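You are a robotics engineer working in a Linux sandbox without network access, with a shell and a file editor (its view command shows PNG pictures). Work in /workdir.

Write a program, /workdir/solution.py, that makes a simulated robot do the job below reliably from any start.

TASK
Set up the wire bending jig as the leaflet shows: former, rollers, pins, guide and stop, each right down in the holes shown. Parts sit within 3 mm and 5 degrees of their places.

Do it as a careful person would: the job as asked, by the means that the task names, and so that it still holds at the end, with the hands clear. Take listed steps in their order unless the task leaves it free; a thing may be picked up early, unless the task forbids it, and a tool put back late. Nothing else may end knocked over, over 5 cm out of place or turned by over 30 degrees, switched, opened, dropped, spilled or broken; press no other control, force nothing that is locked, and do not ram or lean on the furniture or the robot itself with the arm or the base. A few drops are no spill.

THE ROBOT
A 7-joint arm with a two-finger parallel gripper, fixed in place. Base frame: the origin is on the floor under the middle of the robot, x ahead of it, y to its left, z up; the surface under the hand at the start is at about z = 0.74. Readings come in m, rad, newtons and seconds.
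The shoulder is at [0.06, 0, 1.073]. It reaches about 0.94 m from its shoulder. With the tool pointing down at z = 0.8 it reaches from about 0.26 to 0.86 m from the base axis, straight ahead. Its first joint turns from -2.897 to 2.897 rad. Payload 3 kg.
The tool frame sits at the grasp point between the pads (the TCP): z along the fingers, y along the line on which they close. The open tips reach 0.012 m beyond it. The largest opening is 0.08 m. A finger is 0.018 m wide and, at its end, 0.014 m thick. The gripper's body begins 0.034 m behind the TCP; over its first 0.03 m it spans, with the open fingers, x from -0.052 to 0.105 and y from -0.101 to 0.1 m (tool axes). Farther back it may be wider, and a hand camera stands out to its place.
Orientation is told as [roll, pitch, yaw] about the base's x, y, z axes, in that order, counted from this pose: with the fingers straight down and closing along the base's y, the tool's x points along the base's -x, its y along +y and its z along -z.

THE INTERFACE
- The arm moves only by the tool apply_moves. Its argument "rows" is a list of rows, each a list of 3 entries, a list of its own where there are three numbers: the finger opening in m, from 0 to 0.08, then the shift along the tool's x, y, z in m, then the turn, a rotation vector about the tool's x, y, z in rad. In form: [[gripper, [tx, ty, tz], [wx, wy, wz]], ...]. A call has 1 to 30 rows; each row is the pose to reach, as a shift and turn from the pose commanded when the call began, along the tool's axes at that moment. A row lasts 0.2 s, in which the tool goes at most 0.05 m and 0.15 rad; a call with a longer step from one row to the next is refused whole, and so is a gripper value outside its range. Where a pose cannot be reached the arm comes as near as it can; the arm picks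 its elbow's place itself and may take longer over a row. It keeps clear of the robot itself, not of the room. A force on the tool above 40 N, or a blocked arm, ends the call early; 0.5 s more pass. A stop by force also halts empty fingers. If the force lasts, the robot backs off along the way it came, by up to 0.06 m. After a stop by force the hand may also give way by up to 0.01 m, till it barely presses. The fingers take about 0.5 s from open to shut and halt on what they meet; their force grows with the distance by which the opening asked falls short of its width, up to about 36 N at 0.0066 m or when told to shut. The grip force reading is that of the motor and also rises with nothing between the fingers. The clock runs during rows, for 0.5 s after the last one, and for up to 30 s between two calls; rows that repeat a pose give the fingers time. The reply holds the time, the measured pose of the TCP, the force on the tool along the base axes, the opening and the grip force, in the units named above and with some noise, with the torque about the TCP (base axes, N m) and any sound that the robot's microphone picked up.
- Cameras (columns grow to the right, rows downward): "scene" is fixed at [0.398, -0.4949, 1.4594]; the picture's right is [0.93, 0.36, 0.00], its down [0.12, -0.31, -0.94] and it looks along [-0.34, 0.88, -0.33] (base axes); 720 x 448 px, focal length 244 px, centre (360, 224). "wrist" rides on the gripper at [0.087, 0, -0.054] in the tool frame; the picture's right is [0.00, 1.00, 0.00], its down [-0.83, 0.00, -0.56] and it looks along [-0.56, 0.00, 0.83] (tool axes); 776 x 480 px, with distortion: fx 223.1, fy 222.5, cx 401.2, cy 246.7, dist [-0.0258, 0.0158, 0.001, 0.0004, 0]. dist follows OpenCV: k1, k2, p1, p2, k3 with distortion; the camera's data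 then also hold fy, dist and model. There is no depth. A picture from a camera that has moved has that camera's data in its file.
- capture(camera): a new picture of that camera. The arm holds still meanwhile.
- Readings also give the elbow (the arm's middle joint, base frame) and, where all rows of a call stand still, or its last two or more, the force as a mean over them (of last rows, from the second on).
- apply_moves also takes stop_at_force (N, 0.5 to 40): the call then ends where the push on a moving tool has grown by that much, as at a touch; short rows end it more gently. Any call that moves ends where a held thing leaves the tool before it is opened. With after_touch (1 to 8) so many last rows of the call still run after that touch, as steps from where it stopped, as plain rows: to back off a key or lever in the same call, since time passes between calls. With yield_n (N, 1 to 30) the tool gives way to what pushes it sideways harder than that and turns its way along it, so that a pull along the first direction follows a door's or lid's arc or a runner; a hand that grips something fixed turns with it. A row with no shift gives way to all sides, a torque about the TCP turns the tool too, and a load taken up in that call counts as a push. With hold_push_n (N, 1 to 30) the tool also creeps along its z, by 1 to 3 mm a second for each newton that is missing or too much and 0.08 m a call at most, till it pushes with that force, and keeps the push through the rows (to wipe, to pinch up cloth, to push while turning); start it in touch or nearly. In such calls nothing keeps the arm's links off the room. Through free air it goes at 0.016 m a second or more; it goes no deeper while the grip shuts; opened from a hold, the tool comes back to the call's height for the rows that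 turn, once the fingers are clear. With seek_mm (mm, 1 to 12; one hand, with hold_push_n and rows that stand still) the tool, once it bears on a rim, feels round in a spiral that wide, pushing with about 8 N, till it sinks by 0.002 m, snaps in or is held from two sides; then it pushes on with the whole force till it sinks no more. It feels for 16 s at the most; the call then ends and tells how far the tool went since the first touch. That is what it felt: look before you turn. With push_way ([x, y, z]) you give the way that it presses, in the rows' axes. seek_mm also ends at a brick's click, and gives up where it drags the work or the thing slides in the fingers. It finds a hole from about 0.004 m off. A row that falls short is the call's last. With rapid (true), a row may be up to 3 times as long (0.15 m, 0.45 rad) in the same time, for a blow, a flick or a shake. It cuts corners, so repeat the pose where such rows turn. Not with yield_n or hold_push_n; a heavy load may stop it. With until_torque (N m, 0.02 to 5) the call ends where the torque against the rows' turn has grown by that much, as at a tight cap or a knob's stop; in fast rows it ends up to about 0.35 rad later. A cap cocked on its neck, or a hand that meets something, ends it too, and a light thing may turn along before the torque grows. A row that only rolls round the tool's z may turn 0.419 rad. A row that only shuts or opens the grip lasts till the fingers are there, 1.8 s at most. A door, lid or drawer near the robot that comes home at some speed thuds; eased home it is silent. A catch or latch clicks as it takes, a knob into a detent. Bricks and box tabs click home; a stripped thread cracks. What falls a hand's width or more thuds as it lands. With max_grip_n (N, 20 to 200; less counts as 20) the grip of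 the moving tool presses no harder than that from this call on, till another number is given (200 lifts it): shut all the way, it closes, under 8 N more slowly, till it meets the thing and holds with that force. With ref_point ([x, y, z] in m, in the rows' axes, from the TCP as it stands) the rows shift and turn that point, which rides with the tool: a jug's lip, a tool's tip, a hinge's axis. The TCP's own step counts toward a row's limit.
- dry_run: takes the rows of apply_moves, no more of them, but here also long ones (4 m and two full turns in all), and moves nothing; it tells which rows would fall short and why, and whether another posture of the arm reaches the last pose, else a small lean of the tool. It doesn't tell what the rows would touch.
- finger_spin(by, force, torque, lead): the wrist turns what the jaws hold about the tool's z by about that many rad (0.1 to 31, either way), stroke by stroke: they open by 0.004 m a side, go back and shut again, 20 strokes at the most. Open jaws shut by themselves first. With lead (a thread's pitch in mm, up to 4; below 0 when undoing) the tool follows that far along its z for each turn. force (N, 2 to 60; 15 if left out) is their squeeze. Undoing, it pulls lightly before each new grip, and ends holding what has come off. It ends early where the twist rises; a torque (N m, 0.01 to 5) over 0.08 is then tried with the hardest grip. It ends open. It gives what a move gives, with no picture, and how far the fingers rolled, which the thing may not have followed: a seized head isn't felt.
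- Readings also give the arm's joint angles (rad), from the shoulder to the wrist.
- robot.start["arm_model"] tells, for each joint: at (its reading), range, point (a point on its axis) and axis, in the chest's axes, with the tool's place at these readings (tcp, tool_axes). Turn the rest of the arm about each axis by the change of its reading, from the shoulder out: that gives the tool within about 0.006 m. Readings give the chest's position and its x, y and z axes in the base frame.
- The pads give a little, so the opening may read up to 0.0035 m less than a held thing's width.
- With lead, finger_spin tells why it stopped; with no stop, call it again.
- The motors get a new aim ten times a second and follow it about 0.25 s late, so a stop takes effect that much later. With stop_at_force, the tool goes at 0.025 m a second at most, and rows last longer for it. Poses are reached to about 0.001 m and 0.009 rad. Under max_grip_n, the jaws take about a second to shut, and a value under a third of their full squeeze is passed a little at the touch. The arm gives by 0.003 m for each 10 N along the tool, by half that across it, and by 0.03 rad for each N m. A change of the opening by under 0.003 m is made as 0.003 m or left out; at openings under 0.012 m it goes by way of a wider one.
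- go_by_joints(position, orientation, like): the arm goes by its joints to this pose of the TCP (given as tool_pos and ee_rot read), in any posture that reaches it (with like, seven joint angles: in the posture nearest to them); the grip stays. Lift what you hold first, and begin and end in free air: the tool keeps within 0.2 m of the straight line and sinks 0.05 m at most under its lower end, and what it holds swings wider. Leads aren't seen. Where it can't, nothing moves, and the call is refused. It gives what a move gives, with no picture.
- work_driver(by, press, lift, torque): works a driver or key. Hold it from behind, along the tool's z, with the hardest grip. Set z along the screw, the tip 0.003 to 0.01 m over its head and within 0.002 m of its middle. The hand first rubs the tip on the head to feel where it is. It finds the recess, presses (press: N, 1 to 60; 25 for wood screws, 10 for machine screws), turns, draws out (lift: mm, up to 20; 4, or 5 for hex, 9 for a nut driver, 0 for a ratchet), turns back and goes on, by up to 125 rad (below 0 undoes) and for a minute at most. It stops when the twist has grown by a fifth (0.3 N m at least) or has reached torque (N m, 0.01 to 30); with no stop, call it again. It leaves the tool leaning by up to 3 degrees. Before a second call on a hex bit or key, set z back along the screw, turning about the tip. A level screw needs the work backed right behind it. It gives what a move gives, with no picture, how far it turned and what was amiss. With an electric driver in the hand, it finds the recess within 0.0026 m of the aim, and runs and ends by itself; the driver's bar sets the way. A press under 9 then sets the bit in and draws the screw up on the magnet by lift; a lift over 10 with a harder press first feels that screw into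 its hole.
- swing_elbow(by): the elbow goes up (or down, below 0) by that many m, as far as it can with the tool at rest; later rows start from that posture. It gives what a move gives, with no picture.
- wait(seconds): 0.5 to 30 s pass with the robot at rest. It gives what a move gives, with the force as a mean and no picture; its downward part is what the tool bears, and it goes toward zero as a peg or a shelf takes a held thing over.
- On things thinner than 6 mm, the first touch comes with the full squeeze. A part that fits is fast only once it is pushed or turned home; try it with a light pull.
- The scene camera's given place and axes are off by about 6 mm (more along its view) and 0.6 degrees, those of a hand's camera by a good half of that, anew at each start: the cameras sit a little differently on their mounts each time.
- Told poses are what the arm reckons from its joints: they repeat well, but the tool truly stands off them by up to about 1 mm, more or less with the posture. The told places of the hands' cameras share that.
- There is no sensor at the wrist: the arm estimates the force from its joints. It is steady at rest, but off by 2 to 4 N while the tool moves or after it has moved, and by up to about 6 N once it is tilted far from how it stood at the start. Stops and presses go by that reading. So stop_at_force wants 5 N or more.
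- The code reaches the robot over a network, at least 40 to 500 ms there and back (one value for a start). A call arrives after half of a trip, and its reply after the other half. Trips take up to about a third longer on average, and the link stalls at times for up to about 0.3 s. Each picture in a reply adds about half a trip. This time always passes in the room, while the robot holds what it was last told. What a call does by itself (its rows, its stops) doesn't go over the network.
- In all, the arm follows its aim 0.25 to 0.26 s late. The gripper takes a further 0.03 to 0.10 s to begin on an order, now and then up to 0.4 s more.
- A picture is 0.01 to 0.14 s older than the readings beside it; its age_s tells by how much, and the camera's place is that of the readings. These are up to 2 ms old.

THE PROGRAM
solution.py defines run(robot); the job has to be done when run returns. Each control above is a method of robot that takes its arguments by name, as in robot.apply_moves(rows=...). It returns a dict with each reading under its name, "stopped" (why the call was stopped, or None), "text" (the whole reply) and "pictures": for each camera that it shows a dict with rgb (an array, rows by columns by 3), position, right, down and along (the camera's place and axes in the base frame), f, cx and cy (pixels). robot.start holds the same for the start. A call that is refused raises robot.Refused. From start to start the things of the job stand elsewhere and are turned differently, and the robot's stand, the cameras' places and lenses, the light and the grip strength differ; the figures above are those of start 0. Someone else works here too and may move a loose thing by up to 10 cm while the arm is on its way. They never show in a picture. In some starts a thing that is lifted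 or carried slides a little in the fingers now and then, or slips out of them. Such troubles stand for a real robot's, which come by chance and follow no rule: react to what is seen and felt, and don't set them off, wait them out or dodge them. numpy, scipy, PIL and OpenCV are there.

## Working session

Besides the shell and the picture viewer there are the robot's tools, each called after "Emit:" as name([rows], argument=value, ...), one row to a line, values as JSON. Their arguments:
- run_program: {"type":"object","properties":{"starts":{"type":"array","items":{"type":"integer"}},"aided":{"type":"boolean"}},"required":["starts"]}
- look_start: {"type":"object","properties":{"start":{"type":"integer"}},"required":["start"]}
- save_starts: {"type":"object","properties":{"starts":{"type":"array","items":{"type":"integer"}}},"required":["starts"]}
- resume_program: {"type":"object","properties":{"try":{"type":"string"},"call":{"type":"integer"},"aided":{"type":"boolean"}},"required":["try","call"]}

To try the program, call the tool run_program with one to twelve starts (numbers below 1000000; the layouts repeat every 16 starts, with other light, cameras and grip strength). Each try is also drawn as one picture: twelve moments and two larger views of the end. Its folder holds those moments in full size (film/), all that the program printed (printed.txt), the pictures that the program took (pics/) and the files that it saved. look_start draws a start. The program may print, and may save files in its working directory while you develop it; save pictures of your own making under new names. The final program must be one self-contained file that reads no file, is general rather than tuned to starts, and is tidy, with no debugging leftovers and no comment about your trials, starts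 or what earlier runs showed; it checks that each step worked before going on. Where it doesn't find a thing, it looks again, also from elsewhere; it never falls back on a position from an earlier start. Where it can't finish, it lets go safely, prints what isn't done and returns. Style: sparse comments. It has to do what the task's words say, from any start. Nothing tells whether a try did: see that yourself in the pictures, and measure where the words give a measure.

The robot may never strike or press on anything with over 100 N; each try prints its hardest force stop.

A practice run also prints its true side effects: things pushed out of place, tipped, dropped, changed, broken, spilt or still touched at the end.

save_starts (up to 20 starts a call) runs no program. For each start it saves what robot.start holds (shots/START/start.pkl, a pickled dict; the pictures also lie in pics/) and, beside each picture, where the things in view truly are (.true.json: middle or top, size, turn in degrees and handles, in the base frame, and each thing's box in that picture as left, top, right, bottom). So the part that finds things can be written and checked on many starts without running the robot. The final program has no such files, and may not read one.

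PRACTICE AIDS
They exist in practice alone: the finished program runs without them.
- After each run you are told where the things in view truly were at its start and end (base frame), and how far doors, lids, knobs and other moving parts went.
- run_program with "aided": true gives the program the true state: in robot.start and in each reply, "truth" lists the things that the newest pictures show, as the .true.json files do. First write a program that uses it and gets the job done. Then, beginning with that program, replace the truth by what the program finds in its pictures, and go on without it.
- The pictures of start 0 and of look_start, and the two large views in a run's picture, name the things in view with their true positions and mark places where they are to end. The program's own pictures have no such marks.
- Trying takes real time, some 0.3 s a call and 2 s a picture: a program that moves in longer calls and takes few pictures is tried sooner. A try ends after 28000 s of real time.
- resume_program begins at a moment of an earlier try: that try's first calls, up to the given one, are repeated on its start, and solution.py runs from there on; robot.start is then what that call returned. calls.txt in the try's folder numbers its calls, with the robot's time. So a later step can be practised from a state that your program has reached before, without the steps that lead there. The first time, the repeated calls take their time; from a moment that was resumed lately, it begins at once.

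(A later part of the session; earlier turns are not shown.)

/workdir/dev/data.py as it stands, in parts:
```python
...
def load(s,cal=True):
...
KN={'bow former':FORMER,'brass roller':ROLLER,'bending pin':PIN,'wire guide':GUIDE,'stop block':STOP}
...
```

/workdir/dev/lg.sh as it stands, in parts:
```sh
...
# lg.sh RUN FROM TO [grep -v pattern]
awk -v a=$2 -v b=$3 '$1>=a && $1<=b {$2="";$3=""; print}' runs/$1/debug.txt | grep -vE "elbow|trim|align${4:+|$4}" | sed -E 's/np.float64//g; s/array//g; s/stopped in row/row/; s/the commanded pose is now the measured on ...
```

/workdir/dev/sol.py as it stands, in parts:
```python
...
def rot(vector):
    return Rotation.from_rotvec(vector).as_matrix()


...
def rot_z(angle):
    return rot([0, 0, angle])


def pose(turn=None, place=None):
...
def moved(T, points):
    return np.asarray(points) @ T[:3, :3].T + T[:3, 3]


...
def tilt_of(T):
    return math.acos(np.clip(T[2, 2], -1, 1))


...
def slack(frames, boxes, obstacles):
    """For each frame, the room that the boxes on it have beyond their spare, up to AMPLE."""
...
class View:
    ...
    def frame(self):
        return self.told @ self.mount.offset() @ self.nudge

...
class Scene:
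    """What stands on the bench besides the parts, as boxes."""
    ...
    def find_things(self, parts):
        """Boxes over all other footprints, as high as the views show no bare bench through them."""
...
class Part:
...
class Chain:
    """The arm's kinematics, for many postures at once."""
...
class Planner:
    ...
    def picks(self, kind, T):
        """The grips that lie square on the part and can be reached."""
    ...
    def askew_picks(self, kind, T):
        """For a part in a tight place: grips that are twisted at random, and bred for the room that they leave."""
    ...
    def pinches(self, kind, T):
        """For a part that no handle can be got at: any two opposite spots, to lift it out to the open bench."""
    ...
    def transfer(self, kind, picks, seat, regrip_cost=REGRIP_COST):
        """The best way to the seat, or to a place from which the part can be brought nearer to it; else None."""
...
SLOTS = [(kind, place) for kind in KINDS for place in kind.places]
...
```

```bash
cd /workdir; grep -E "UNWIND|no way|RETRY|PLAN|survey|examine|closed" runs/029_start86/debug.txt | awk '{$2="";$3="";print}' | sed -E 's/np.float64//g; s/array//g; s/ +/ /g' | cut -c1-190; grep -c -E "UNWIND" runs/029_*/debug.txt; grep -c "no way" runs/029_*/debug.txt; ls runs/029_start86/snap*examine.jpg | tr '\n' ' '
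```

```text
55.5 survey [('stop', [0.758, 0.257, 0.768], 0), ('pin', [0.541, 0.302, 0.763], 49), ('former', [0.686, 0.358, 0.765], 0), ('guide', [0.643, 0.429, 0.768], 0), ('roller', [0.668, 0.299, 0.76
80.4 examine former fit 0.94 (([684.618, 355.045, 757.864]), 'tilt 0.0')
80.4 PLAN former picks cost 0.02 (0, 24, 12.6, 'round', 21.6, 0) z [-0. 0. -1.] goal [ 0.626 -0.026 0.76 ] tilt 0 True z [ 0. 0. -1.]
97.6 closed None width 21.3/21.6 30.6 [2.8, -1.0, -1.2] [ 0.178 -0.697 -0.12 ]
138.2 examine roller fit 0.97 (([699.95 , 166.634, 752.907]), 'tilt 0.0')
138.2 PLAN roller picks cost 0.12 (0, 25, 14.4, 'round', 15.7, 0.1) z [ 0. 0. -1.] goal [ 0.675 -0.064 0.76 ] tilt 0 True z [ 0. 0. -1.]
153.7 closed None width 15.6/15.7 30.9 [1.8, 0.3, 0.3] [-0.096 -0.05 -0.724]
194.4 examine roller fit 0.97 (([666.772, 288.823, 752.511]), 'tilt 40.5')
194.4 PLAN roller picks cost 0.63 (0, 25, 14.4, 'round', 15.7, 0.1) z [-0.003 -0.268 -0.964] goal [ 0.575 -0.063 0.76 ] tilt 0 True z [ 0.003 0.423 -0.906]
207.4 closed None width 15.6/15.7 30.5 [2.5, 1.0, -0.4] [-0.334 0.308 0.055]
256.6 examine pin fit 0.94 (([381.352, 187.987, 753.582]), 'tilt 0.0')
256.6 PLAN pin picks cost 0.14 (0, 25, 0, 'round', 14.6, 0.1) z [-0.072 -0.049 -0.996] goal [ 0.65 -0.113 0.76 ] tilt 0 True z [-0.084 0.023 -0.996]
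276.6 closed None width 14.1/14.6 30.8 [1.6, 1.0, -0.9] [-0.271 -0.385 0.134]
325.8 examine pin fit 0.99 (([541.62 , 290.374, 751.774]), 'tilt 49.1')
325.8 PLAN pin picks cost 0.95 (0, 25, 0, 'round', 14.6, 0.1) z [ 0.002 -0.328 -0.945] goal [ 0.6 -0.113 0.76 ] tilt 0 True z [-0.5 0.004 -0.866]
338.0 closed None width 14.1/14.6 30.9 [1.4, 0.5, -1.5] [-0.139 0.293 0.322]
346.0 RETRY stopped in row 5: the held thing left the tool; the commanded pose is now the measured one
377.1 survey [('guide', [0.644, 0.429, 0.768], 0), ('stop', [0.758, 0.257, 0.768], 0), ('pin', [0.455, 0.173, 0.75], 90)]
402.6 examine pin fit 0.98 (([443.83 , 186.18 , 747.772]), 'tilt 90.0')
402.6 PLAN pin picks cost 1.82 (0, 25, 0, 'round', 14.6, 0.1) z [-0.548 0.535 -0.643] goal [ 0.6 -0.113 0.76 ] tilt 0 True z [-0.643 0.005 -0.766]
415.6 closed None width 14.1/14.6 31.0 [2.6, -0.1, -0.6] [ 0.048 -0.316 0.293]
422.7 RETRY stopped in row 16: the held thing left the tool; the commanded pose is now the measured one
452.6 survey [('stop', [0.758, 0.257, 0.768], 0), ('guide', [0.644, 0.428, 0.768], 0), ('pin', [0.405, 0.159, 0.747], 90)]
476.4 examine pin fit 0.99 (([390.838, 152.441, 748.084]), 'tilt 90.0')
476.4 PLAN pin picks cost 1.73 (0, 25, 0, 'round', 14.6, 0.1) z [-0.678 -0.357 -0.643] goal [ 0.6 -0.113 0.76 ] tilt 0 True z [-0.643 0.005 -0.766]
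492.6 closed None width 14.1/14.6 31.4 [-0.2, 1.0, -1.1] [0.701 0.087 0.282]
502.2 RETRY stopped in row 9: the held thing left the tool; the commanded pose is now the measured one
538.0 survey [('stop', [0.758, 0.257, 0.768], 0), ('guide', [0.644, 0.429, 0.768], 0), ('pin', [0.527, -0.049, 0.747], 90)]
563.0 examine pin fit 0.97 (([519.442, -60.579, 747.674]), 'tilt 90.0')
563.0 RETRY the pin could not be gripped where it lay
599.6 survey [('guide', [0.644, 0.428, 0.768], 0), ('stop', [0.758, 0.257, 0.768], 0), ('pin', [0.527, -0.049, 0.746], 90)]
623.6 examine pin fit 0.97 (([519.404, -60.619, 748.085]), 'tilt 90.0')
623.6 RETRY the pin could not be gripped where it lay
665.0 survey [('stop', [0.758, 0.257, 0.768], 0), ('guide', [0.643, 0.429, 0.768], 0), ('pin', [0.527, -0.048, 0.747], 90)]
689.6 examine pin fit 0.97 (([519.445, -60.388, 748.169]), 'tilt 90.0')
689.6 RETRY the pin could not be gripped where it lay
732.0 survey [('stop', [0.758, 0.257, 0.768], 0), ('guide', [0.643, 0.429, 0.768], 0), ('pin', [0.527, -0.049, 0.747], 90)]
753.7 examine pin fit 0.97 (([519.357, -60.566, 748.18 ]), 'tilt 90.0')
753.7 RETRY the pin could not be gripped where it lay
790.8 survey [('stop', [0.758, 0.257, 0.768], 0), ('guide', [0.644, 0.428, 0.769], 0), ('pin', [0.527, -0.049, 0.747], 90)]
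816.6 examine pin fit 0.96 (([519.259, -60.508, 748.102]), 'tilt 90.0')
816.6 RETRY the pin could not be gripped where it lay
856.8 survey [('stop', [0.758, 0.257, 0.768], 0), ('guide', [0.644, 0.428, 0.768], 0), ('pin', [0.527, -0.049, 0.747], 90)]
882.8 examine pin fit 0.97 (([519.313, -60.626, 748.164]), 'tilt 90.0')
882.8 RETRY the pin could not be gripped where it lay
923.2 survey [('stop', [0.758, 0.257, 0.768], 0), ('guide', [0.643, 0.428, 0.768], 0), ('pin', [0.527, -0.049, 0.746], 90)]
945.1 examine pin fit 0.97 (([519.423, -60.507, 748.227]), 'tilt 90.0')
945.1 RETRY the pin could not be gripped where it lay
983.3 survey [('stop', [0.758, 0.257, 0.768], 0), ('guide', [0.644, 0.429, 0.768], 0), ('pin', [0.527, -0.049, 0.747], 90)]
1009.0 examine guide fit 0.98 (([642.879, 429.531, 754.244]), 'tilt 0.0')
1009.0 PLAN guide picks cost 0.30 (0, 18, 0, 'x', 43.4, 0.05) z [-0. -0. -1.] goal [ 0.662 -0.164 0.76 ] tilt 0 True z [ 0. 0. -1.]
1025.3 closed None width 44.1/43.4 30.8 [1.6, 1.5, -0.1] [-0.223 0.499 0.125]
1073.2 examine stop fit 0.95 (([757.894, 259.498, 754. ]), 'tilt 0.0')
1073.2 PLAN stop picks cost 0.33 (0, 24, 0, 'x', 43.4, 0.2) z [ 0. -0. -1.] goal [ 0.587 -0.188 0.76 ] tilt 0 True z [ 0. 0. -1.]
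1091.8 closed None width 43.7/43.4 30.5 [3.6, 1.4, 0.3] [-0.46 -0.451 0.379]
1165.3 examine former fit 0.81 (([624.944, -25.44 , 759.482]), 'tilt 0.0')
1184.3 examine pin fit 0.97 (([519.363, -60.545, 747.671]), 'tilt 90.0')
1184.3 RETRY the pin could not be gripped where it lay
1227.1 survey [('pin', [0.527, -0.048, 0.747], 90)]
1250.6 examine pin fit 0.96 (([519.298, -60.629, 748.382]), 'tilt 90.0')
1250.6 RETRY the pin could not be gripped where it lay
1294.4 survey [('pin', [0.527, -0.049, 0.747], 90)]
1317.8 examine pin fit 0.97 (([519.443, -60.62 , 747.853]), 'tilt 90.0')
1317.8 RETRY the pin could not be gripped where it lay
1360.6 survey [('pin', [0.527, -0.049, 0.747], 90)]
1384.9 examine pin fit 0.96 (([519.526, -60.494, 748.13 ]), 'tilt 90.0')
1384.9 RETRY the pin could not be gripped where it lay
1422.1 survey [('pin', [0.526, -0.049, 0.747], 90)]
1444.6 examine pin fit 0.97 (([519.395, -60.549, 747.943]), 'tilt 90.0')
1444.6 RETRY the pin could not be gripped where it lay
1485.7 survey [('pin', [0.526, -0.048, 0.747], 90)]
1508.2 examine pin fit 0.97 (([519.383, -60.477, 748.043]), 'tilt 90.0')
1508.2 RETRY the pin could not be gripped where it lay
1546.1 survey [('pin', [0.527, -0.049, 0.746], 90)]
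1568.5 examine pin fit 0.97 (([519.504, -60.634, 747.812]), 'tilt 90.0')
1568.5 RETRY the pin could not be gripped where it lay
1612.1 survey [('pin', [0.527, -0.049, 0.746], 90)]
1635.1 examine pin fit 0.97 (([519.416, -60.513, 747.966]), 'tilt 90.0')
1635.1 RETRY the pin could not be gripped where it lay
1676.5 survey [('pin', [0.527, -0.049, 0.746], 90)]
1700.7 examine pin fit 0.97 (([519.405, -60.559, 747.954]), 'tilt 90.0')
1700.7 RETRY the pin could not be gripped where it lay
1725.2 UNWIND [-0.255 -0.045 1.038 2.292 0.052 0.871 0.749]
1745.6 survey [('pin', [0.527, -0.049, 0.747], 90)]
1769.5 examine pin fit 0.97 (([519.375, -60.577, 748.231]), 'tilt 90.0')
1769.5 RETRY the pin could not be gripped where it lay
1810.5 survey [('pin', [0.527, -0.049, 0.747], 90)]
1831.2 examine pin fit 0.97 (([519.443, -60.734, 748.102]), 'tilt 90.0')
1831.2 PLAN pin pinches cost 6.88 (0, 0, 0, None, (16.0), 0) z [ 0.088 0.141 -0.986] goal [0.395 0.241 0.76 ] tilt 115 False z [-0.21 -0.169 -0.963]
1860.2 closed None width 13.7/16.0 31.4 [2.5, -0.9, -1.2] [-0.039 0.336 -0.04 ]
1867.9 RETRY stopped in row 3: the held thing left the tool; the commanded pose is now the measured one
1896.7 survey [('pin', [0.381, 0.166, 0.745], 90)]
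1918.7 examine pin fit 0.98 (([369.804, 152.058, 748.147]), 'tilt 90.0')
1918.7 PLAN pin picks cost 1.74 (0, 25, 0, 'round', 14.6, 0.1) z [-0.466 -0.608 -0.643] goal [ 0.6 -0.113 0.76 ] tilt 0 True z [-0.643 0.005 -0.766]
1934.9 closed None width 14.1/14.6 30.6 [2.3, -1.3, -2.7] [-0.076 -0.042 0.018]
runs/029_start68/debug.txt:0
runs/029_start76/debug.txt:0
runs/029_start77/debug.txt:0
runs/029_start78/debug.txt:0
runs/029_start79/debug.txt:0
runs/029_start80/debug.txt:0
runs/029_start81/debug.txt:0
runs/029_start82/debug.txt:0
runs/029_start83/debug.txt:0
runs/029_start84/debug.txt:0
runs/029_start85/debug.txt:0
runs/029_start86/debug.txt:1
runs/029_start68/debug.txt:0
runs/029_start76/debug.txt:0
runs/029_start77/debug.txt:0
runs/029_start78/debug.txt:0
runs/029_start79/debug.txt:0
runs/029_start80/debug.txt:0
runs/029_start81/debug.txt:0
runs/029_start82/debug.txt:0
runs/029_start83/debug.txt:0
runs/029_start84/debug.txt:0
runs/029_start85/debug.txt:0
runs/029_start86/debug.txt:0
runs/029_start86/snap_001_examine.jpg runs/029_start86/snap_006_examine.jpg runs/029_start86/snap_011_examine.jpg runs/029_start86/snap_016_examine.jpg runs/029_start86/snap_021_examine.jpg runs/029_start86/snap_024_examine.jpg runs/029_start86/snap_027_examine.jpg runs/029_start86/snap_030_examine.jpg runs/029_start86/snap_031_examine.jpg runs/029_start86/snap_032_examine.jpg runs/029_start86/snap_033_examine.jpg runs/029_start86/snap_034_examine.jpg runs/029_start86/snap_035_examine.jpg runs/029_start86/snap_036_examine.jpg runs/029_start86/snap_037_examine.jpg runs/029_start86/snap_042_examine.jpg runs/029_start86/snap_053_examine.jpg runs/029_start86/snap_055_examine.jpg runs/029_start86/snap_056_examine.jpg runs/029_start86/snap_057_examine.jpg runs/029_start86/snap_058_examine.jpg runs/029_start86/snap_059_examine.jpg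 runs/029_start86/snap_060_examine.jpg runs/029_start86/snap_061_examine.jpg runs/029_start86/snap_062_examine.jpg runs/029_start86/snap_063_examine.jpg runs/029_start86/snap_064_examine.jpg runs/029_start86/snap_065_examine.jpg runs/029_start86/snap_068_examine.jpg 
```

View /workdir/runs/029_start86/snap_030_examine.jpg

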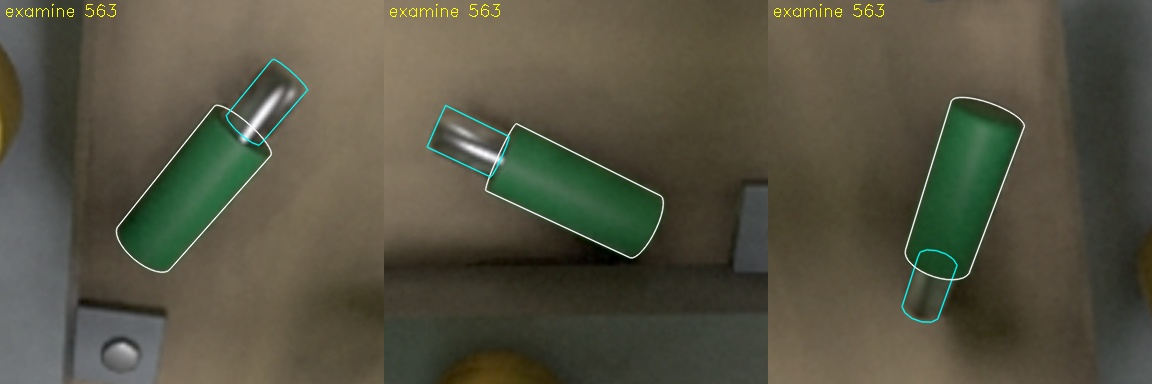

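```bash
cd /workdir && W=200 dev/lg.sh 029_start86 1100 1170; cat dev/src/40_parts.py; sed -n 140,214p dev/src/50_scene.py
```

```text
1108.8 hand score 2.24 fit 0.83 [0.008 -0.07 0.03 ] [-0. -0. -0.] width 43.7
1115.7 off ((0.00778340320165028), (0.002043277751421481)) row 17: the force on the tool
1115.7 insert stop row 17: the force o [-0.323 -0.201 0.229] [1.2, 0.6, -1.4]
1119.4 sits stop agree 0.98 fit 0.98 [0.004 -0.083 0.177] tilt 0.0
1149.4 sits former agree 0.49 fit 0.54 [-0.073 0.141 -0.458] tilt 0.2
1149.4 sits roller agree 0.72 fit 0.93 [0.115 0.07 -1.148] tilt 0.0
1149.4 sits roller agree 0.58 fit 0.92 [-0.058 0.289 -1.046] tilt 0.3
1149.4 sits pin agree 0.91 fit 0.99 [-0.026 0.096 -0.373] tilt 0.2
1149.4 sits guide agree 0.92 fit 0.99 [-0.107 -0.18 -0.01 ] tilt 0.2
1149.4 sits stop agree 0.78 fit 0.97 [-0.347 0.003 0.153] tilt 0.5
1165.3 examine former fit 0.81 (([624.944, -25.44 , 759.482]), 'tilt 0.0')
1165.3 sits former agree 0.70 fit 0.81 [-0.445 0.31 -0.555] tilt 0.3


# ---------------------------------------------------------------- the parts

PEG_LENGTH = 13.5 * MM
PEG_RADIUS = 4.4 * MM


def circle(radius, x=0.0, sides=32):
    angles = np.arange(sides) * 2 * math.pi / sides
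    return np.column_stack([x + radius * np.cos(angles), radius * np.sin(angles)])


def oblong(x0, x1, half):
    return np.array([[x0, -half], [x1, -half], [x1, half], [x0, half]], float)


class Piece:
    """A convex outline (mm) drawn out between two heights over the part's underside."""

    def __init__(self, outline, bottom, top, colour):
        self.outline, self.bottom, self.top, self.colour = outline * MM, bottom * MM, top * MM, colour
        self.corners = np.vstack([np.column_stack([self.outline, np.full(len(outline), z)])
                                  for z in (self.bottom, self.top)])
        edges = np.roll(self.outline, -1, 0) - self.outline
        self.normals = unit(edges[:, ::-1] * [1, -1])
        self.offsets = (self.normals * self.outline).sum(1)

    def distance(self, points):
        side = (points[..., :2] @ self.normals.T - self.offsets).max(-1)
        return np.maximum(side, np.maximum(self.bottom - points[..., 2], points[..., 2] - self.top))

    def boxes(self):
        """Boxes that together enclose the piece."""
        low, high = self.outline.min(0), self.outline.max(0)
        if np.ptp(self.offsets) > 0.1 * MM:
            return [box_between([*low, self.bottom], [*high, self.top], spare=2 * MM)]
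        radius = self.offsets[0]
        return [box_between([-radius, -0.58 * radius, self.bottom], [radius, 0.58 * radius, self.top],
                            pose(rot_z(k * math.pi / 3), [*(low + high) / 2, 0]), 2 * MM) for k in range(3)]

    def skin(self, step):
        ring = np.vstack([a + np.outer(np.linspace(0, 1, math.ceil(np.linalg.norm(b - a) / step), False), b - a)
                          for a, b in zip(self.outline, np.roll(self.outline, -1, 0))])
        flat = level_grid(self.outline.min(0), self.outline.max(0), step, 0).reshape(-1, 3)
        flat = flat[(flat[:, :2] @ self.normals.T < self.offsets).all(1)]
        heights = np.linspace(self.bottom, self.top, math.ceil((self.top - self.bottom) / step) + 1)
        return np.vstack([np.column_stack([ring, np.full(len(ring), z)]) for z in heights]
                         + [flat + self.bottom * UP, flat + self.top * UP])


class Kind:
    def __init__(self, name, colour, pieces, pegs, symmetry, places):
        self.name, self.colour, self.symmetry = name, colour, symmetry
        self.pegs = np.array([[x * MM, 0, 0] for x in pegs])
        self.pieces = pieces + [Piece(circle(PEG_RADIUS / MM, x, 12), -PEG_LENGTH / MM, 0, "steel") for x in pegs]
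        self.places = [pose(rot_z(math.radians(turn)), [u * MM, v * MM, 0]) for u, v, turn in places]
        self.painted = np.vstack([piece.corners for piece in pieces if piece.colour == colour])
        self.corners = np.vstack([piece.corners for piece in self.pieces])
        self.middle = (self.painted.min(0) + self.painted.max(0)) / 2
        self.radius = np.linalg.norm(self.painted - self.middle, axis=1).max()
        self.top = self.corners[:, 2].max()
        self.boxes = [box for piece in self.pieces for box in piece.boxes()]
        self.skin = np.vstack([piece.skin(3.5 * MM) for piece in self.pieces])

    def distance(self, points):
        return np.min([piece.distance(points) for piece in self.pieces], 0)

    def alike(self, T, step=15):
        """The poses in which the part looks the same."""
        angles = {"round": range(0, 360, step), "twofold": (0, 180), "none": (0,)}[self.symmetry]
        return [T @ pose(rot_z(math.radians(angle))) for angle in angles]

    def nearest_alike(self, T, near):
        if self.symmetry == "round":
            return pose(turn_onto(near[:3, 2], T[:3, 2]) @ near[:3, :3], T[:3, 3])
        return min(self.alike(T), key=lambda option: apart(option, near)[1])


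BOW = np.array([[-30.5, 0], [-29.8, -7.5], [-28, -14.5], [-25.2, -21], [-21.7, -26.3], [-18, -30.3], [-15, -31.9],
                [-12, -32.3], [21.8, -32.3]])

# Places: along the plate, across it (mm from its middle hole) and the turn, as the leaflet's top view shows them.
FORMER = Kind("former", "orange", [Piece(np.vstack([BOW, BOW[:0:-1] * [1, -1]]), 0.4, 12.6, "orange"),
                                   Piece(circle(10.8), 12.6, 34, "black")], (-12.5, 12.5), "none", [(-62.5, 0, 0)])
ROLLER = Kind("roller", "brass", [Piece(circle(15.3), 0.7, 14.4, "brass"), Piece(circle(7.85), 14.4, 34.2, "brass")],
              (0,), "round", [(-25, 50, 0), (-25, -50, 0)])
PIN = Kind("pin", "green", [Piece(circle(7.3), 0.3, 33.8, "green")], (0,), "round", [(25, 25, 0), (25, -25, 0)])
GUIDE = Kind("guide", "blue", [Piece(oblong(-21.7, 21.7, 9.6), 0.5, 8.4, "blue"),
                               Piece(oblong(-21.7, -3.4, 9.6), 8.4, 27.9, "blue"),
                               Piece(oblong(3.4, 21.7, 9.6), 8.4, 27.9, "blue")],
             (-12.5, 12.5), "twofold", [(75, 37.5, 90)])
STOP = Kind("stop", "red", [Piece(oblong(-21.7, 21.7, 9.6), 0.5, 27.9, "red")],
            (-12.5, 12.5), "twofold", [(100, -37.5, 90)])
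KINDS = [FORMER, ROLLER, PIN, GUIDE, STOP]

    @property
    def centre(self):
        return moved(self.T, self.kind.middle)

    @property
    def boxes(self):
        return [box.placed(self.T) for box in self.kind.boxes]


def sightings(scene, views, kinds):
    """For each kind, the places where the views agree on its colour."""
    step = 4 * MM
    grid = level_grid(*WORK_AREA, step, scene.level)
    points = grid[:, :, None] + np.arange(6, 60, 8)[:, None] * MM * UP
    probe, _ = shares(views, points[::2, ::2, 1::2])
    tinted = (np.max([probe[kind.colour] for kind in kinds], (0, 3)) > 0.25).astype(np.uint8)
    tinted = cv2.dilate(cv2.resize(tinted, grid.shape[1::-1], interpolation=cv2.INTER_NEAREST), disc(3))
    points = points[tinted > 0].reshape(-1, 3)
    for box in scene.blockers:
        points = points[~box.holds(points, 3 * MM)]
    share, seen = shares(views, points, scene.blockers)
    empty = share["bench"] + share["wood"] + share["paper"]
    for kind in kinds:
        good = (share[kind.colour] > 0.5) & (empty < 0.25) & (share[kind.colour] * seen > 1.9)
        for tray in scene.trays if kind is STOP else []:
            good &= ~tray.lies_under(points, 8 * MM)
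        spots, weights = points[good], share[kind.colour][good] ** 4
        while len(spots):
            tree = cKDTree(spots)
            some = spots[::1 + len(spots) // 300]
            middle = some[np.argmax([weights[group].sum() for group in tree.query_ball_point(some, kind.radius)])]
            for _ in range(3):
                group = tree.query_ball_point(middle, kind.radius + step)
                middle = np.average(spots[group], 0, weights[group])
            if (spots[group, 2] - scene.floor(spots[group])).min() < 24 * MM:
                yield kind, middle
            rest = np.linalg.norm(spots - middle, axis=1) > kind.radius + 2 * step
            spots, weights = spots[rest], weights[rest]


def stands_alone(kind, centre, views):
    """Whether the colour ends round that place, as it does not on a larger thing."""
    ring = np.column_stack([circle(1.3 * kind.radius + 3 * MM), np.zeros(32)])
    return np.mean([view.lookup(view.colour(kind.colour), view.project(centre + ring @ view.frame[:3, :3].T))
                    for view in views]) < 0.25 * 255


def find_parts(scene, views, kinds):
    """All that may be a part, with its fit, the likeliest first."""
    found = []
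    for kind, centre in sightings(scene, views, kinds):
        near = best_views(views, centre, scene.blockers)
        if len(near) >= 2 and stands_alone(kind, centre, near):
            T, fit = locate(kind, centre, near, scene.blockers, scene, count=4)
            dbg('   sight', kind.name, centre, 'fit %.2f' % fit)  #D
            at_the_jig = max(box.depth(centre) for box in scene.blocks) > -0.18
            if fit > (0.15 if at_the_jig else 0.6):
                found.append((Part(kind, T), fit))
    return sorted(found, key=lambda entry: -entry[1])


def best_views(views, point, blockers, count=4):
    """Near views of that point from sides that differ."""
    around = point + 12 * MM * np.vstack([np.eye(3), -np.eye(3)])
    left = [view for view in views if view.shows(around).all() and unhidden(view, around, blockers).mean() > 0.6]
    chosen = []
    while left and len(chosen) < count:
        def worth(view):
            way = view.frame[:3, 3] - point
            novelty = min([np.linalg.norm(unit(way) - unit(other.frame[:3, 3] - point)) for other in chosen] + [0.6])
            return (novelty + 0.05) / np.linalg.norm(way) ** 1.5
        chosen.append(max(left, key=worth))
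        left.remove(chosen[-1])
    return chosen
```

```bash
cd /workdir && grep -l pinches dev/*.py | tr '\n' ' '; f=$(grep -l pinches dev/w*.py dev/t*.py dev/u*.py 2>/dev/null | head -3); for x in $f; do echo "## $x"; cat $x; done; grep -h "examine" runs/02[0-9]_*/debug.txt | awk '{k=$5; t=$NF; gsub(/[^0-9.]/,"",t); print k, int((t+5)/10)*10}' | sort | uniq -c | sort -k2,2 -k3,3n | awk '{printf "%s:%s=%s ",$2,$3,$1}'
```

```text
dev/sol.py dev/w18.py dev/w29.py dev/w30.py dev/w32.py dev/x5.py ## dev/w18.py
from w7 import *
from w17 import case13
for s,D,sc,pl,kind,T,seat in itertools.chain([case13()],cases()):
    c=moved(T,kind.middle); P=pl.picks(kind,T); A=P or pl.askew_picks(kind,T)
    if A: print(s,kind.name,'has picks',len(P),len(A)); continue
    t0=time.time(); Q=pl.pinches(kind,T); t1=time.time()-t0; w=pl.transfer(kind,Q,None)
    print(s,kind.name,'t%.0f'%np.degrees(tilt_of(T)),'r %.2f'%np.hypot(*c[:2]),(c-sc.plate[:3,3]),'pinch',len(Q),'%.1fs'%t1,w and ('w%.0f'%w.pick.handle.width,lean(w.pick.tool),'c %.2f'%w.pick.cost,'-> t%.0f'%np.degrees(tilt_of(w.goal)),lean(w.goal@inverse(w.pick.hold))),flush=True)
## dev/w29.py
from rp import *
from t16 import lean
def case72():
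    R=Run('024_start72'); vs=R.between(440,471)
    sc=Scene(R.plate,vs); start=pickle.load(open(glob.glob('shots/*/start.pkl')[0],'rb'))
    others=[Part(k,R.plate@pl) for k,pl in SLOTS[:6]]
    kind,T0,v0=R.snap(34); _,T1,v1=R.snap(37)
    sc.find_things(others+[Part(kind,T0)])
    return R,sc,Planner(Chain(start),sc,others,np.random.default_rng(0)),T0,T1,v0,v1
if __name__=='__main__':
    R,sc,pl,T0,T1,v0,v1=case72()
    for b in sc.leaflets: print('leaf',moved(b.frame,-b.half*[1,1,1]),moved(b.frame,b.half*[-1,1,-1]))
    print('wall',sc.wall.frame[0,3]-sc.wall.half[0],[ (b.frame[:3,3],b.half) for b in sc.things])
    full=list(pl.obstacles)
    for name,drop in (('all',[]),('no leaf',sc.leaflets),('no wall',[sc.wall]),('neither',sc.leaflets+[sc.wall])):
        pl.obstacles=[b for b in full if b not in drop]
        for T in (T0,T1):
            P=sorted(pl.picks(STOP,T),key=lambda p:p.cost); A=pl.askew_picks(STOP,T); Q=pl.pinches(STOP,T)
            print(name,'t%.0f'%np.degrees(tilt_of(T)),len(P),len(A),len(Q),[(p.handle.axis,lean(p.tool),round(p.cost,2)) for p in P[:3]],flush=True)
    ims=[]
    for v in R.between(410,420)[1:2]+R.between(500,506)[:1]+R.between(550,562)[:2]:
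        im=(255*(v.rgb[...,::-1]/255.)**0.7).astype(np.uint8).copy()
        for b in sc.leaflets:
            C=np.array(list(itertools.product((-1,1),repeat=3)))*b.half
            for i,j in itertools.combinations(range(8),2):
                if bin(i^j).count('1')==1:
                    P=moved(b.frame,np.linspace(C[i],C[j],40)); P=P[moved(inverse(v.frame),P)[:,2]>0.03]
                    if len(P)>1: cv2.polylines(im,[np.rint(v.project(P)).astype(np.int32)],False,(255,0,255),1)
        P=np.linspace([sc.wall.frame[0,3]-sc.wall.half[0],0,sc.level],[sc.wall.frame[0,3]-sc.wall.half[0],0.5,sc.level],40); P=P[moved(inverse(v.frame),P)[:,2]>0.03]
        cv2.polylines(im,[np.rint(v.project(P)).astype(np.int32)],False,(255,255,0),1)
        ims.append(im)
    cv2.imwrite('v/a.png',grid(ims,2))
## dev/w30.py
from w29 import *
import w7
from w17 import case13
def rake(self,kind,T):
    points,centre=moved(T,kind.skin),moved(T,kind.middle); boxes=[box.placed(T) for box in kind.boxes]
    found=[]
    for heading in np.arange(24)*math.pi/12:
        way=rot_z(heading)[:,0]; steps=np.linspace(0,0.05,6)[:,None]*way
        room=slack([shifted(T,step+3*MM*UP) for step in steps],kind.boxes,self.obstacles)
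        if room.min()<min(room[0],0)-MM: continue
        angles=self.chance.uniform([-0.4,-1.1,-math.pi],[0.4,1.1,math.pi],(600,3))
        tools=np.tile(np.eye(4),(600,1,1)); tools[:,:3,:3]=Rotation.from_euler('xyz',angles).as_matrix()@TOOL_DOWN
        tip=centre-((centre-points)@way).max()*way; tip[2]=points[:,2].min()
        tools[:,:3,3]=tip+self.chance.uniform(12,30,(600,1))*MM*-way+self.chance.uniform(5,12,(600,1))*MM*UP
        tools=backed(tools,FINGERTIPS)
        ok=(slack(tools,hand_boxes(0),boxes)>0)&(slack(backed(tools,0.02),hand_boxes(0),boxes)>0)&(slack(pose(None,0.02*way)@tools,HAND_BODY,boxes)>0)
        cost=np.where(ok,0,np.inf)
        for step in np.linspace(0,0.065,4):
            k=np.flatnonzero(np.isfinite(cost)); cost[k]+=self.rate(pose(None,step*way)@tools[k],0*k)
        if np.isfinite(cost).any():
            found.append((round(np.degrees(heading)),int(np.isfinite(cost).sum()),round(cost.min(),1),lean(tools[cost.argmin()]),len(self.picks(kind,shifted(T,steps[-1])))))
    return found
if __name__=='__main__':
    R,sc,pl,T0,T1,v0,v1=case72()
    for T in (T0,T1):
        t0=time.time(); print(rake(pl,STOP,T),time.time()-t0)
    for s,D,sc,pl,kind,T,seat in itertools.chain([case13()],w7.cases()):
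        c=moved(T,kind.middle)
        if pl.picks(kind,T) or pl.askew_picks(kind,T): continue
        Q=pl.pinches(kind,T)
        print(s,kind.name,'t%.0f'%np.degrees(tilt_of(T)),'r %.2f'%np.hypot(*c[:2]),'pinch',len(Q),rake(pl,kind,T),flush=True)
former:0=69 former:10=3 former:20=1 former:30=8 former:40=2 former:90=1 former:110=1 former:120=1 former:130=1 guide:0=52 guide:10=3 guide:40=9 guide:50=6 guide:70=1 guide:80=5 guide:90=65 guide:100=19 guide:110=1 guide:150=1 guide:170=1 guide:180=4 pin:0=121 pin:50=11 pin:90=46 pin:100=1 roller:0=69 roller:20=1 roller:30=13 roller:40=13 roller:50=9 roller:70=7 roller:90=61 roller:110=54 roller:180=1 stop:0=92 stop:80=12 stop:90=92 stop:180=31 
```

```bash
cd /workdir && cat dev/w7.py; cat dev/x5.py | head -40; cat > dev/z11.py <<'E'
# parts at rest against the plate, a rack or the tray: how often is there no way to take them?
from data import *
from t16 import lean
poses=pickle.load(open('dev/poses.pkl','rb'))
REST={'former':[(0,0),(33,0),(0,-45),(110,0)],'roller':[(0,72),(0,110),(0,90)],'pin':[(0,90)],'guide':[(90,0),(100,0),(0,0),(180,0)],'stop':[(90,0),(180,0),(0,0),(0,90)]}
def cases(layouts,n,kinds=None):
    for s in layouts:
        D=load(s); vs=D['views']['survey']+D['views']['cal']; sc=Scene(D['plate'],vs); ch=Chain(D['start']); rng=np.random.default_rng(s)
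        parts0=[Part(KN[t['name']],poses[s,k]) for k,t in enumerate(D['parts'])]
        sc.find_things(parts0)
        order=[]
        for kind,place in SLOTS: order.append([p for p in parts0 if p.kind is kind and p not in order][0])
        for _ in range(n):
            slot=rng.choice([0,1,2,3,4,3,4,5,6]); kind=SLOTS[slot][0]
            others=[Part(k,D['plate']@pl) for k,pl in SLOTS[:slot]]+order[slot+1:]
            rest=REST[kind.name][rng.integers(len(REST[kind.name]))]
            R=rot_z(rng.uniform(0,6.283))@rot(np.radians([*rest,0]))
            z=sc.level-(kind.corners@R.T)[:,2].min()
            solid=sc.blocks+sc.trays+sc.things+sc.leaflets+[b for p in others for b in p.boxes]
            target=sc.blocks[rng.choice([0,0,0,3,4])]
            for _ in range(50):
                a=rng.uniform(0,6.283); way=np.array([np.cos(a),np.sin(a),0]); c=target.frame[:3,3]+rng.uniform(-0.06,0.06,3)
                path=[pose(R,[*(c+d*way)[:2],z]) for d in np.arange(0.22,0,-0.001)]
                room=slack(path,kind.boxes,solid)
                free=np.flatnonzero(room>-0.002)
                if len(free): break
            k=free[-1]
            T=path[max(k-rng.integers(0,4),0)]
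            if slack(T,kind.boxes,solid)[0]<-0.002: T=path[k]
            if kinds and kind.name not in kinds: continue
            yield s,D,sc,Planner(ch,sc,others,np.random.default_rng(0)),kind,T,D['plate']@SLOTS[slot][1]
if __name__=='__main__':
    hard=[]; n=collections.Counter()
    for s,D,sc,pl,kind,T,seat in cases(map(int,sys.argv[2:]),22):
        n[kind.name]+=1; P=pl.picks(kind,T)
        if P and pl.transfer(kind,P,seat): continue
        A=pl.askew_picks(kind,T); wa=pl.transfer(kind,A,seat)
        Q=pl.pinches(kind,T); wq=pl.transfer(kind,Q,None)
        print(s,kind.name,'t%.0f'%np.degrees(tilt_of(T)),(moved(T,kind.middle)-sc.plate[:3,3]).round(3),'r %.2f'%np.hypot(*T[:2,3]),'picks',len(P),'askew',len(A),bool(wa),'pinch',len(Q),bool(wq),flush=True)
        hard.append((s,kind.name,T,seat,[(p.kind.name,p.T) for p in pl.others],bool(wa),bool(wq)))
        pickle.dump(hard,open(sys.argv[1],'wb'))
    print(n)
E
(timeout 1500 python dev/z11.py /tmp/h1.pkl 16 18 20 22 > /tmp/a.txt 2>&1 & timeout 1500 python dev/z11.py /tmp/h2.pkl 25 27 29 30 > /tmp/b.txt 2>&1; wait); cat /tmp/a.txt /tmp/b.txt
```

```text
from t16 import *
def cases():
    last=None
    for f in sorted(glob.glob('/tmp/fails_*.pkl')):
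        for s,slot,T in pickle.load(open(f,'rb')):
            if s!=last:
                D=load(s); vs=D['views']['survey']+D['views']['cal']; sc=Scene(D['plate'],vs); ch=Chain(D['start'])
                base=[Part(KN[t['name']],poses[s,k]) for k,t in enumerate(D['parts'])]; sc.find_things(base); last=s
            kind=SLOTS[slot][0]
            others=[Part(k,D['plate']@pl) for k,pl in SLOTS[:slot]]+[p for p in base if KINDS.index(p.kind)>KINDS.index(kind)]
            yield s,D,sc,Planner(ch,sc,others,np.random.default_rng(0)),kind,T,D['plate']@SLOTS[slot][1]
if __name__=='__main__':
  for s,D,sc,pl,kind,T,seat in cases():
    c=moved(T,kind.middle)
    near={n:'%.0f'%(1000*min([max(-b.depth(moved(T,kind.skin)).max(),0) for b in B]+[1])) for n,B in dict(plate=sc.blocks[:1],rack=sc.blocks[1:],leaf=sc.leaflets,thing=sc.things,part=[b for p in pl.others for b in p.boxes]).items()}
    P=pl.picks(kind,T); A=pl.askew_picks(kind,T)
    print(s,kind.name,'t%.0f'%np.degrees(tilt_of(T)),'r %.2f'%np.hypot(*c[:2]),(c-D['plate'][:3,3]),{k:v for k,v in near.items() if int(v)<70},'picks',len(P),len(A),'down ok',pl.chain.solve(pose(TOOL_DOWN,c))[1][0],flush=True)


DEBUG['limit'] = 3500
_advance = Job.advance
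PINCHED = set()


def advance(self, slot, tries):
    if slot not in PINCHED:
        PINCHED.add(slot)
        kind, seat = SLOTS[slot][0], self.seat(slot)
        part = min([p for p in self.loose if p.kind is kind], key=lambda part: np.linalg.norm(part.centre - seat[:3, 3]))
        self.examine(part)
        planner = self.planner(part)
        picks = planner.pinches(kind, part.T)
        way = planner.transfer(kind, picks[len(picks) // 2:], None)
        dbg('FORCED', kind.name, part.centre, 'tilt %.0f' % np.degrees(tilt_of(part.T)), len(picks), way and (way.pick.handle.width, way.pick.tool[:3, 2], np.degrees(tilt_of(way.goal))))
        if way:
            self.take(part, way.pick)
            self.deliver(way, None)
            return
    return _advance(self, slot, tries)


Job.advance = advance
16 pin t90 [ 0.1   0.11 -0.01] r 0.74 picks 0 askew 0 False pinch 0 False
16 stop t180 [ 0.12  0.39 -0.01] r 0.82 picks 0 askew 0 False pinch 40 True
16 pin t90 [-0.09  0.26 -0.01] r 0.57 picks 0 askew 0 False pinch 5 True
16 roller t110 [-0.03  0.15 -0.01] r 0.59 picks 0 askew 0 False pinch 40 True
16 pin t90 [ 0.07 -0.14 -0.01] r 0.70 picks 0 askew 0 False pinch 0 False
16 pin t90 [-0.07  0.14 -0.01] r 0.58 picks 0 askew 1 True pinch 7 True
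16 roller t110 [ 0.13  0.34 -0.01] r 0.81 picks 0 askew 0 False pinch 40 True
18 pin t90 [ 0.07  0.14 -0.01] r 0.73 picks 0 askew 0 False pinch 0 False
18 guide t180 [-0.01 -0.15 -0.01] r 0.75 picks 0 askew 0 False pinch 0 False
18 pin t90 [ 0.07  0.14 -0.01] r 0.70 picks 0 askew 0 False pinch 1 True
18 pin t90 [ 0.12 -0.1  -0.01] r 0.85 picks 0 askew 0 False pinch 0 False
20 pin t90 [-0.12  0.44 -0.01] r 0.71 picks 0 askew 0 False pinch 1 True
20 pin t90 [-0.03  0.14 -0.01] r 0.72 picks 0 askew 0 False pinch 1 True
20 pin t90 [ 0.1  -0.01 -0.01] r 0.84 picks 0 askew 0 False pinch 0 False
20 pin t90 [ 0.    0.14 -0.01] r 0.71 picks 0 askew 0 False pinch 2 True
20 pin t90 [-0.12  0.35 -0.01] r 0.66 picks 0 askew 0 False pinch 5 True
20 guide t100 [-0.07  0.25 -0.01] r 0.68 picks 0 askew 0 False pinch 40 True
20 pin t90 [ 0.07  0.5  -0.01] r 0.88 picks 0 askew 0 False pinch 0 False
20 pin t90 [ 0.11 -0.12 -0.01] r 0.84 picks 0 askew 0 False pinch 0 False
22 pin t90 [ 0.09  0.05 -0.01] r 0.71 picks 0 askew 0 False pinch 0 False
22 guide t100 [-0.14  0.32 -0.01] r 0.55 picks 0 askew 0 False pinch 40 True
22 pin t90 [-0.09 -0.   -0.01] r 0.54 picks 0 askew 0 False pinch 3 True
22 roller t110 [-0.1  -0.13 -0.01] r 0.55 picks 0 askew 0 False pinch 29 True
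22 pin t90 [-0.   -0.14 -0.01] r 0.65 picks 0 askew 0 False pinch 0 False
22 pin t90 [ 0.09 -0.03 -0.01] r 0.73 picks 0 askew 0 False pinch 0 False
22 roller t110 [-0.09 -0.15 -0.01] r 0.59 picks 0 askew 0 False pinch 4 True
22 pin t90 [ 0.12  0.38 -0.01] r 0.81 picks 0 askew 0 False pinch 0 False
22 pin t90 [ 0.01 -0.15 -0.01] r 0.69 picks 0 askew 0 False pinch 0 False
22 pin t90 [ 0.1   0.03 -0.01] r 0.74 picks 0 askew 0 False pinch 2 True
22 roller t110 [-0.1   0.03 -0.01] r 0.53 picks 0 askew 0 False pinch 39 True
22 pin t90 [ 0.07  0.14 -0.01] r 0.68 picks 0 askew 0 False pinch 1 True
Counter({'pin': 41, 'stop': 13, 'roller': 13, 'guide': 12, 'former': 9})
25 guide t100 [-0.12 -0.12 -0.01] r 0.62 picks 0 askew 0 False pinch 4 True
25 pin t90 [-0.1  -0.01 -0.01] r 0.59 picks 0 askew 0 False pinch 2 True
25 roller t90 [ 0.1   0.03 -0.01] r 0.78 picks 0 askew 0 False pinch 22 True
25 pin t90 [-0.01  0.38 -0.01] r 0.72 picks 0 askew 0 False pinch 3 True
25 guide t90 [ 0.12 -0.12 -0.01] r 0.84 picks 0 askew 0 False pinch 0 False
25 guide t90 [ 0.16 -0.13 -0.01] r 0.88 picks 0 askew 0 False pinch 0 False
25 pin t90 [ 0.1   0.11 -0.01] r 0.79 picks 0 askew 0 False pinch 1 True
25 pin t90 [-0.12  0.44 -0.01] r 0.62 picks 0 askew 0 False pinch 0 False
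27 pin t90 [-0.12  0.38 -0.01] r 0.52 picks 0 askew 0 False pinch 2 True
27 roller t72 [-0.1  -0.12 -0.  ] r 0.60 picks 0 askew 40 True pinch 8 True
27 pin t90 [-0.09 -0.14 -0.01] r 0.62 picks 0 askew 0 False pinch 0 False
27 pin t90 [-0.11 -0.05 -0.01] r 0.58 picks 0 askew 0 False pinch 1 True
27 pin t90 [ 0.09  0.03 -0.01] r 0.74 picks 0 askew 0 False pinch 0 False
27 pin t90 [-0.09 -0.05 -0.01] r 0.57 picks 0 askew 0 False pinch 0 False
27 pin t90 [-0.03 -0.14 -0.01] r 0.70 picks 0 askew 0 False pinch 0 False
27 pin t90 [-0.09 -0.13 -0.01] r 0.64 picks 0 askew 0 False pinch 0 False
27 pin t90 [ 0.05  0.26 -0.01] r 0.70 picks 0 askew 0 False pinch 2 True
29 pin t90 [ 0.1   0.07 -0.01] r 0.78 picks 0 askew 0 False pinch 0 False
29 pin t90 [ 0.09  0.38 -0.01] r 0.80 picks 0 askew 0 False pinch 0 False
29 pin t90 [ 0.06  0.14 -0.01] r 0.75 picks 0 askew 0 False pinch 0 False
29 guide t180 [-0.1  -0.05 -0.01] r 0.59 picks 0 askew 0 False pinch 40 True
29 pin t90 [-0.1  -0.   -0.01] r 0.58 picks 0 askew 0 False pinch 2 True
30 pin t90 [ 0.1   0.02 -0.01] r 0.79 picks 0 askew 0 False pinch 0 False
30 roller t110 [-0.12 -0.11 -0.01] r 0.59 picks 0 askew 0 False pinch 40 True
30 pin t90 [-0.03 -0.15 -0.01] r 0.70 picks 0 askew 0 False pinch 0 False
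30 pin t90 [ 0.11  0.52 -0.01] r 0.89 picks 0 askew 0 False pinch 0 False
30 pin t90 [ 0.09  0.13 -0.01] r 0.78 picks 0 askew 0 False pinch 2 True
30 roller t90 [ 0.1  -0.06 -0.01] r 0.78 picks 0 askew 0 False pinch 4 True
30 pin t90 [ 0.09  0.05 -0.01] r 0.78 picks 0 askew 0 False pinch 0 False
30 pin t90 [ 0.12  0.52 -0.01] r 0.89 picks 0 askew 0 False pinch 0 False
30 pin t90 [-0.12  0.37 -0.01] r 0.64 picks 0 askew 0 False pinch 0 False
30 pin t90 [-0.1  -0.12 -0.01] r 0.63 picks 0 askew 0 False pinch 0 False
Counter({'pin': 41, 'roller': 14, 'former': 13, 'guide': 11, 'stop': 9})
```

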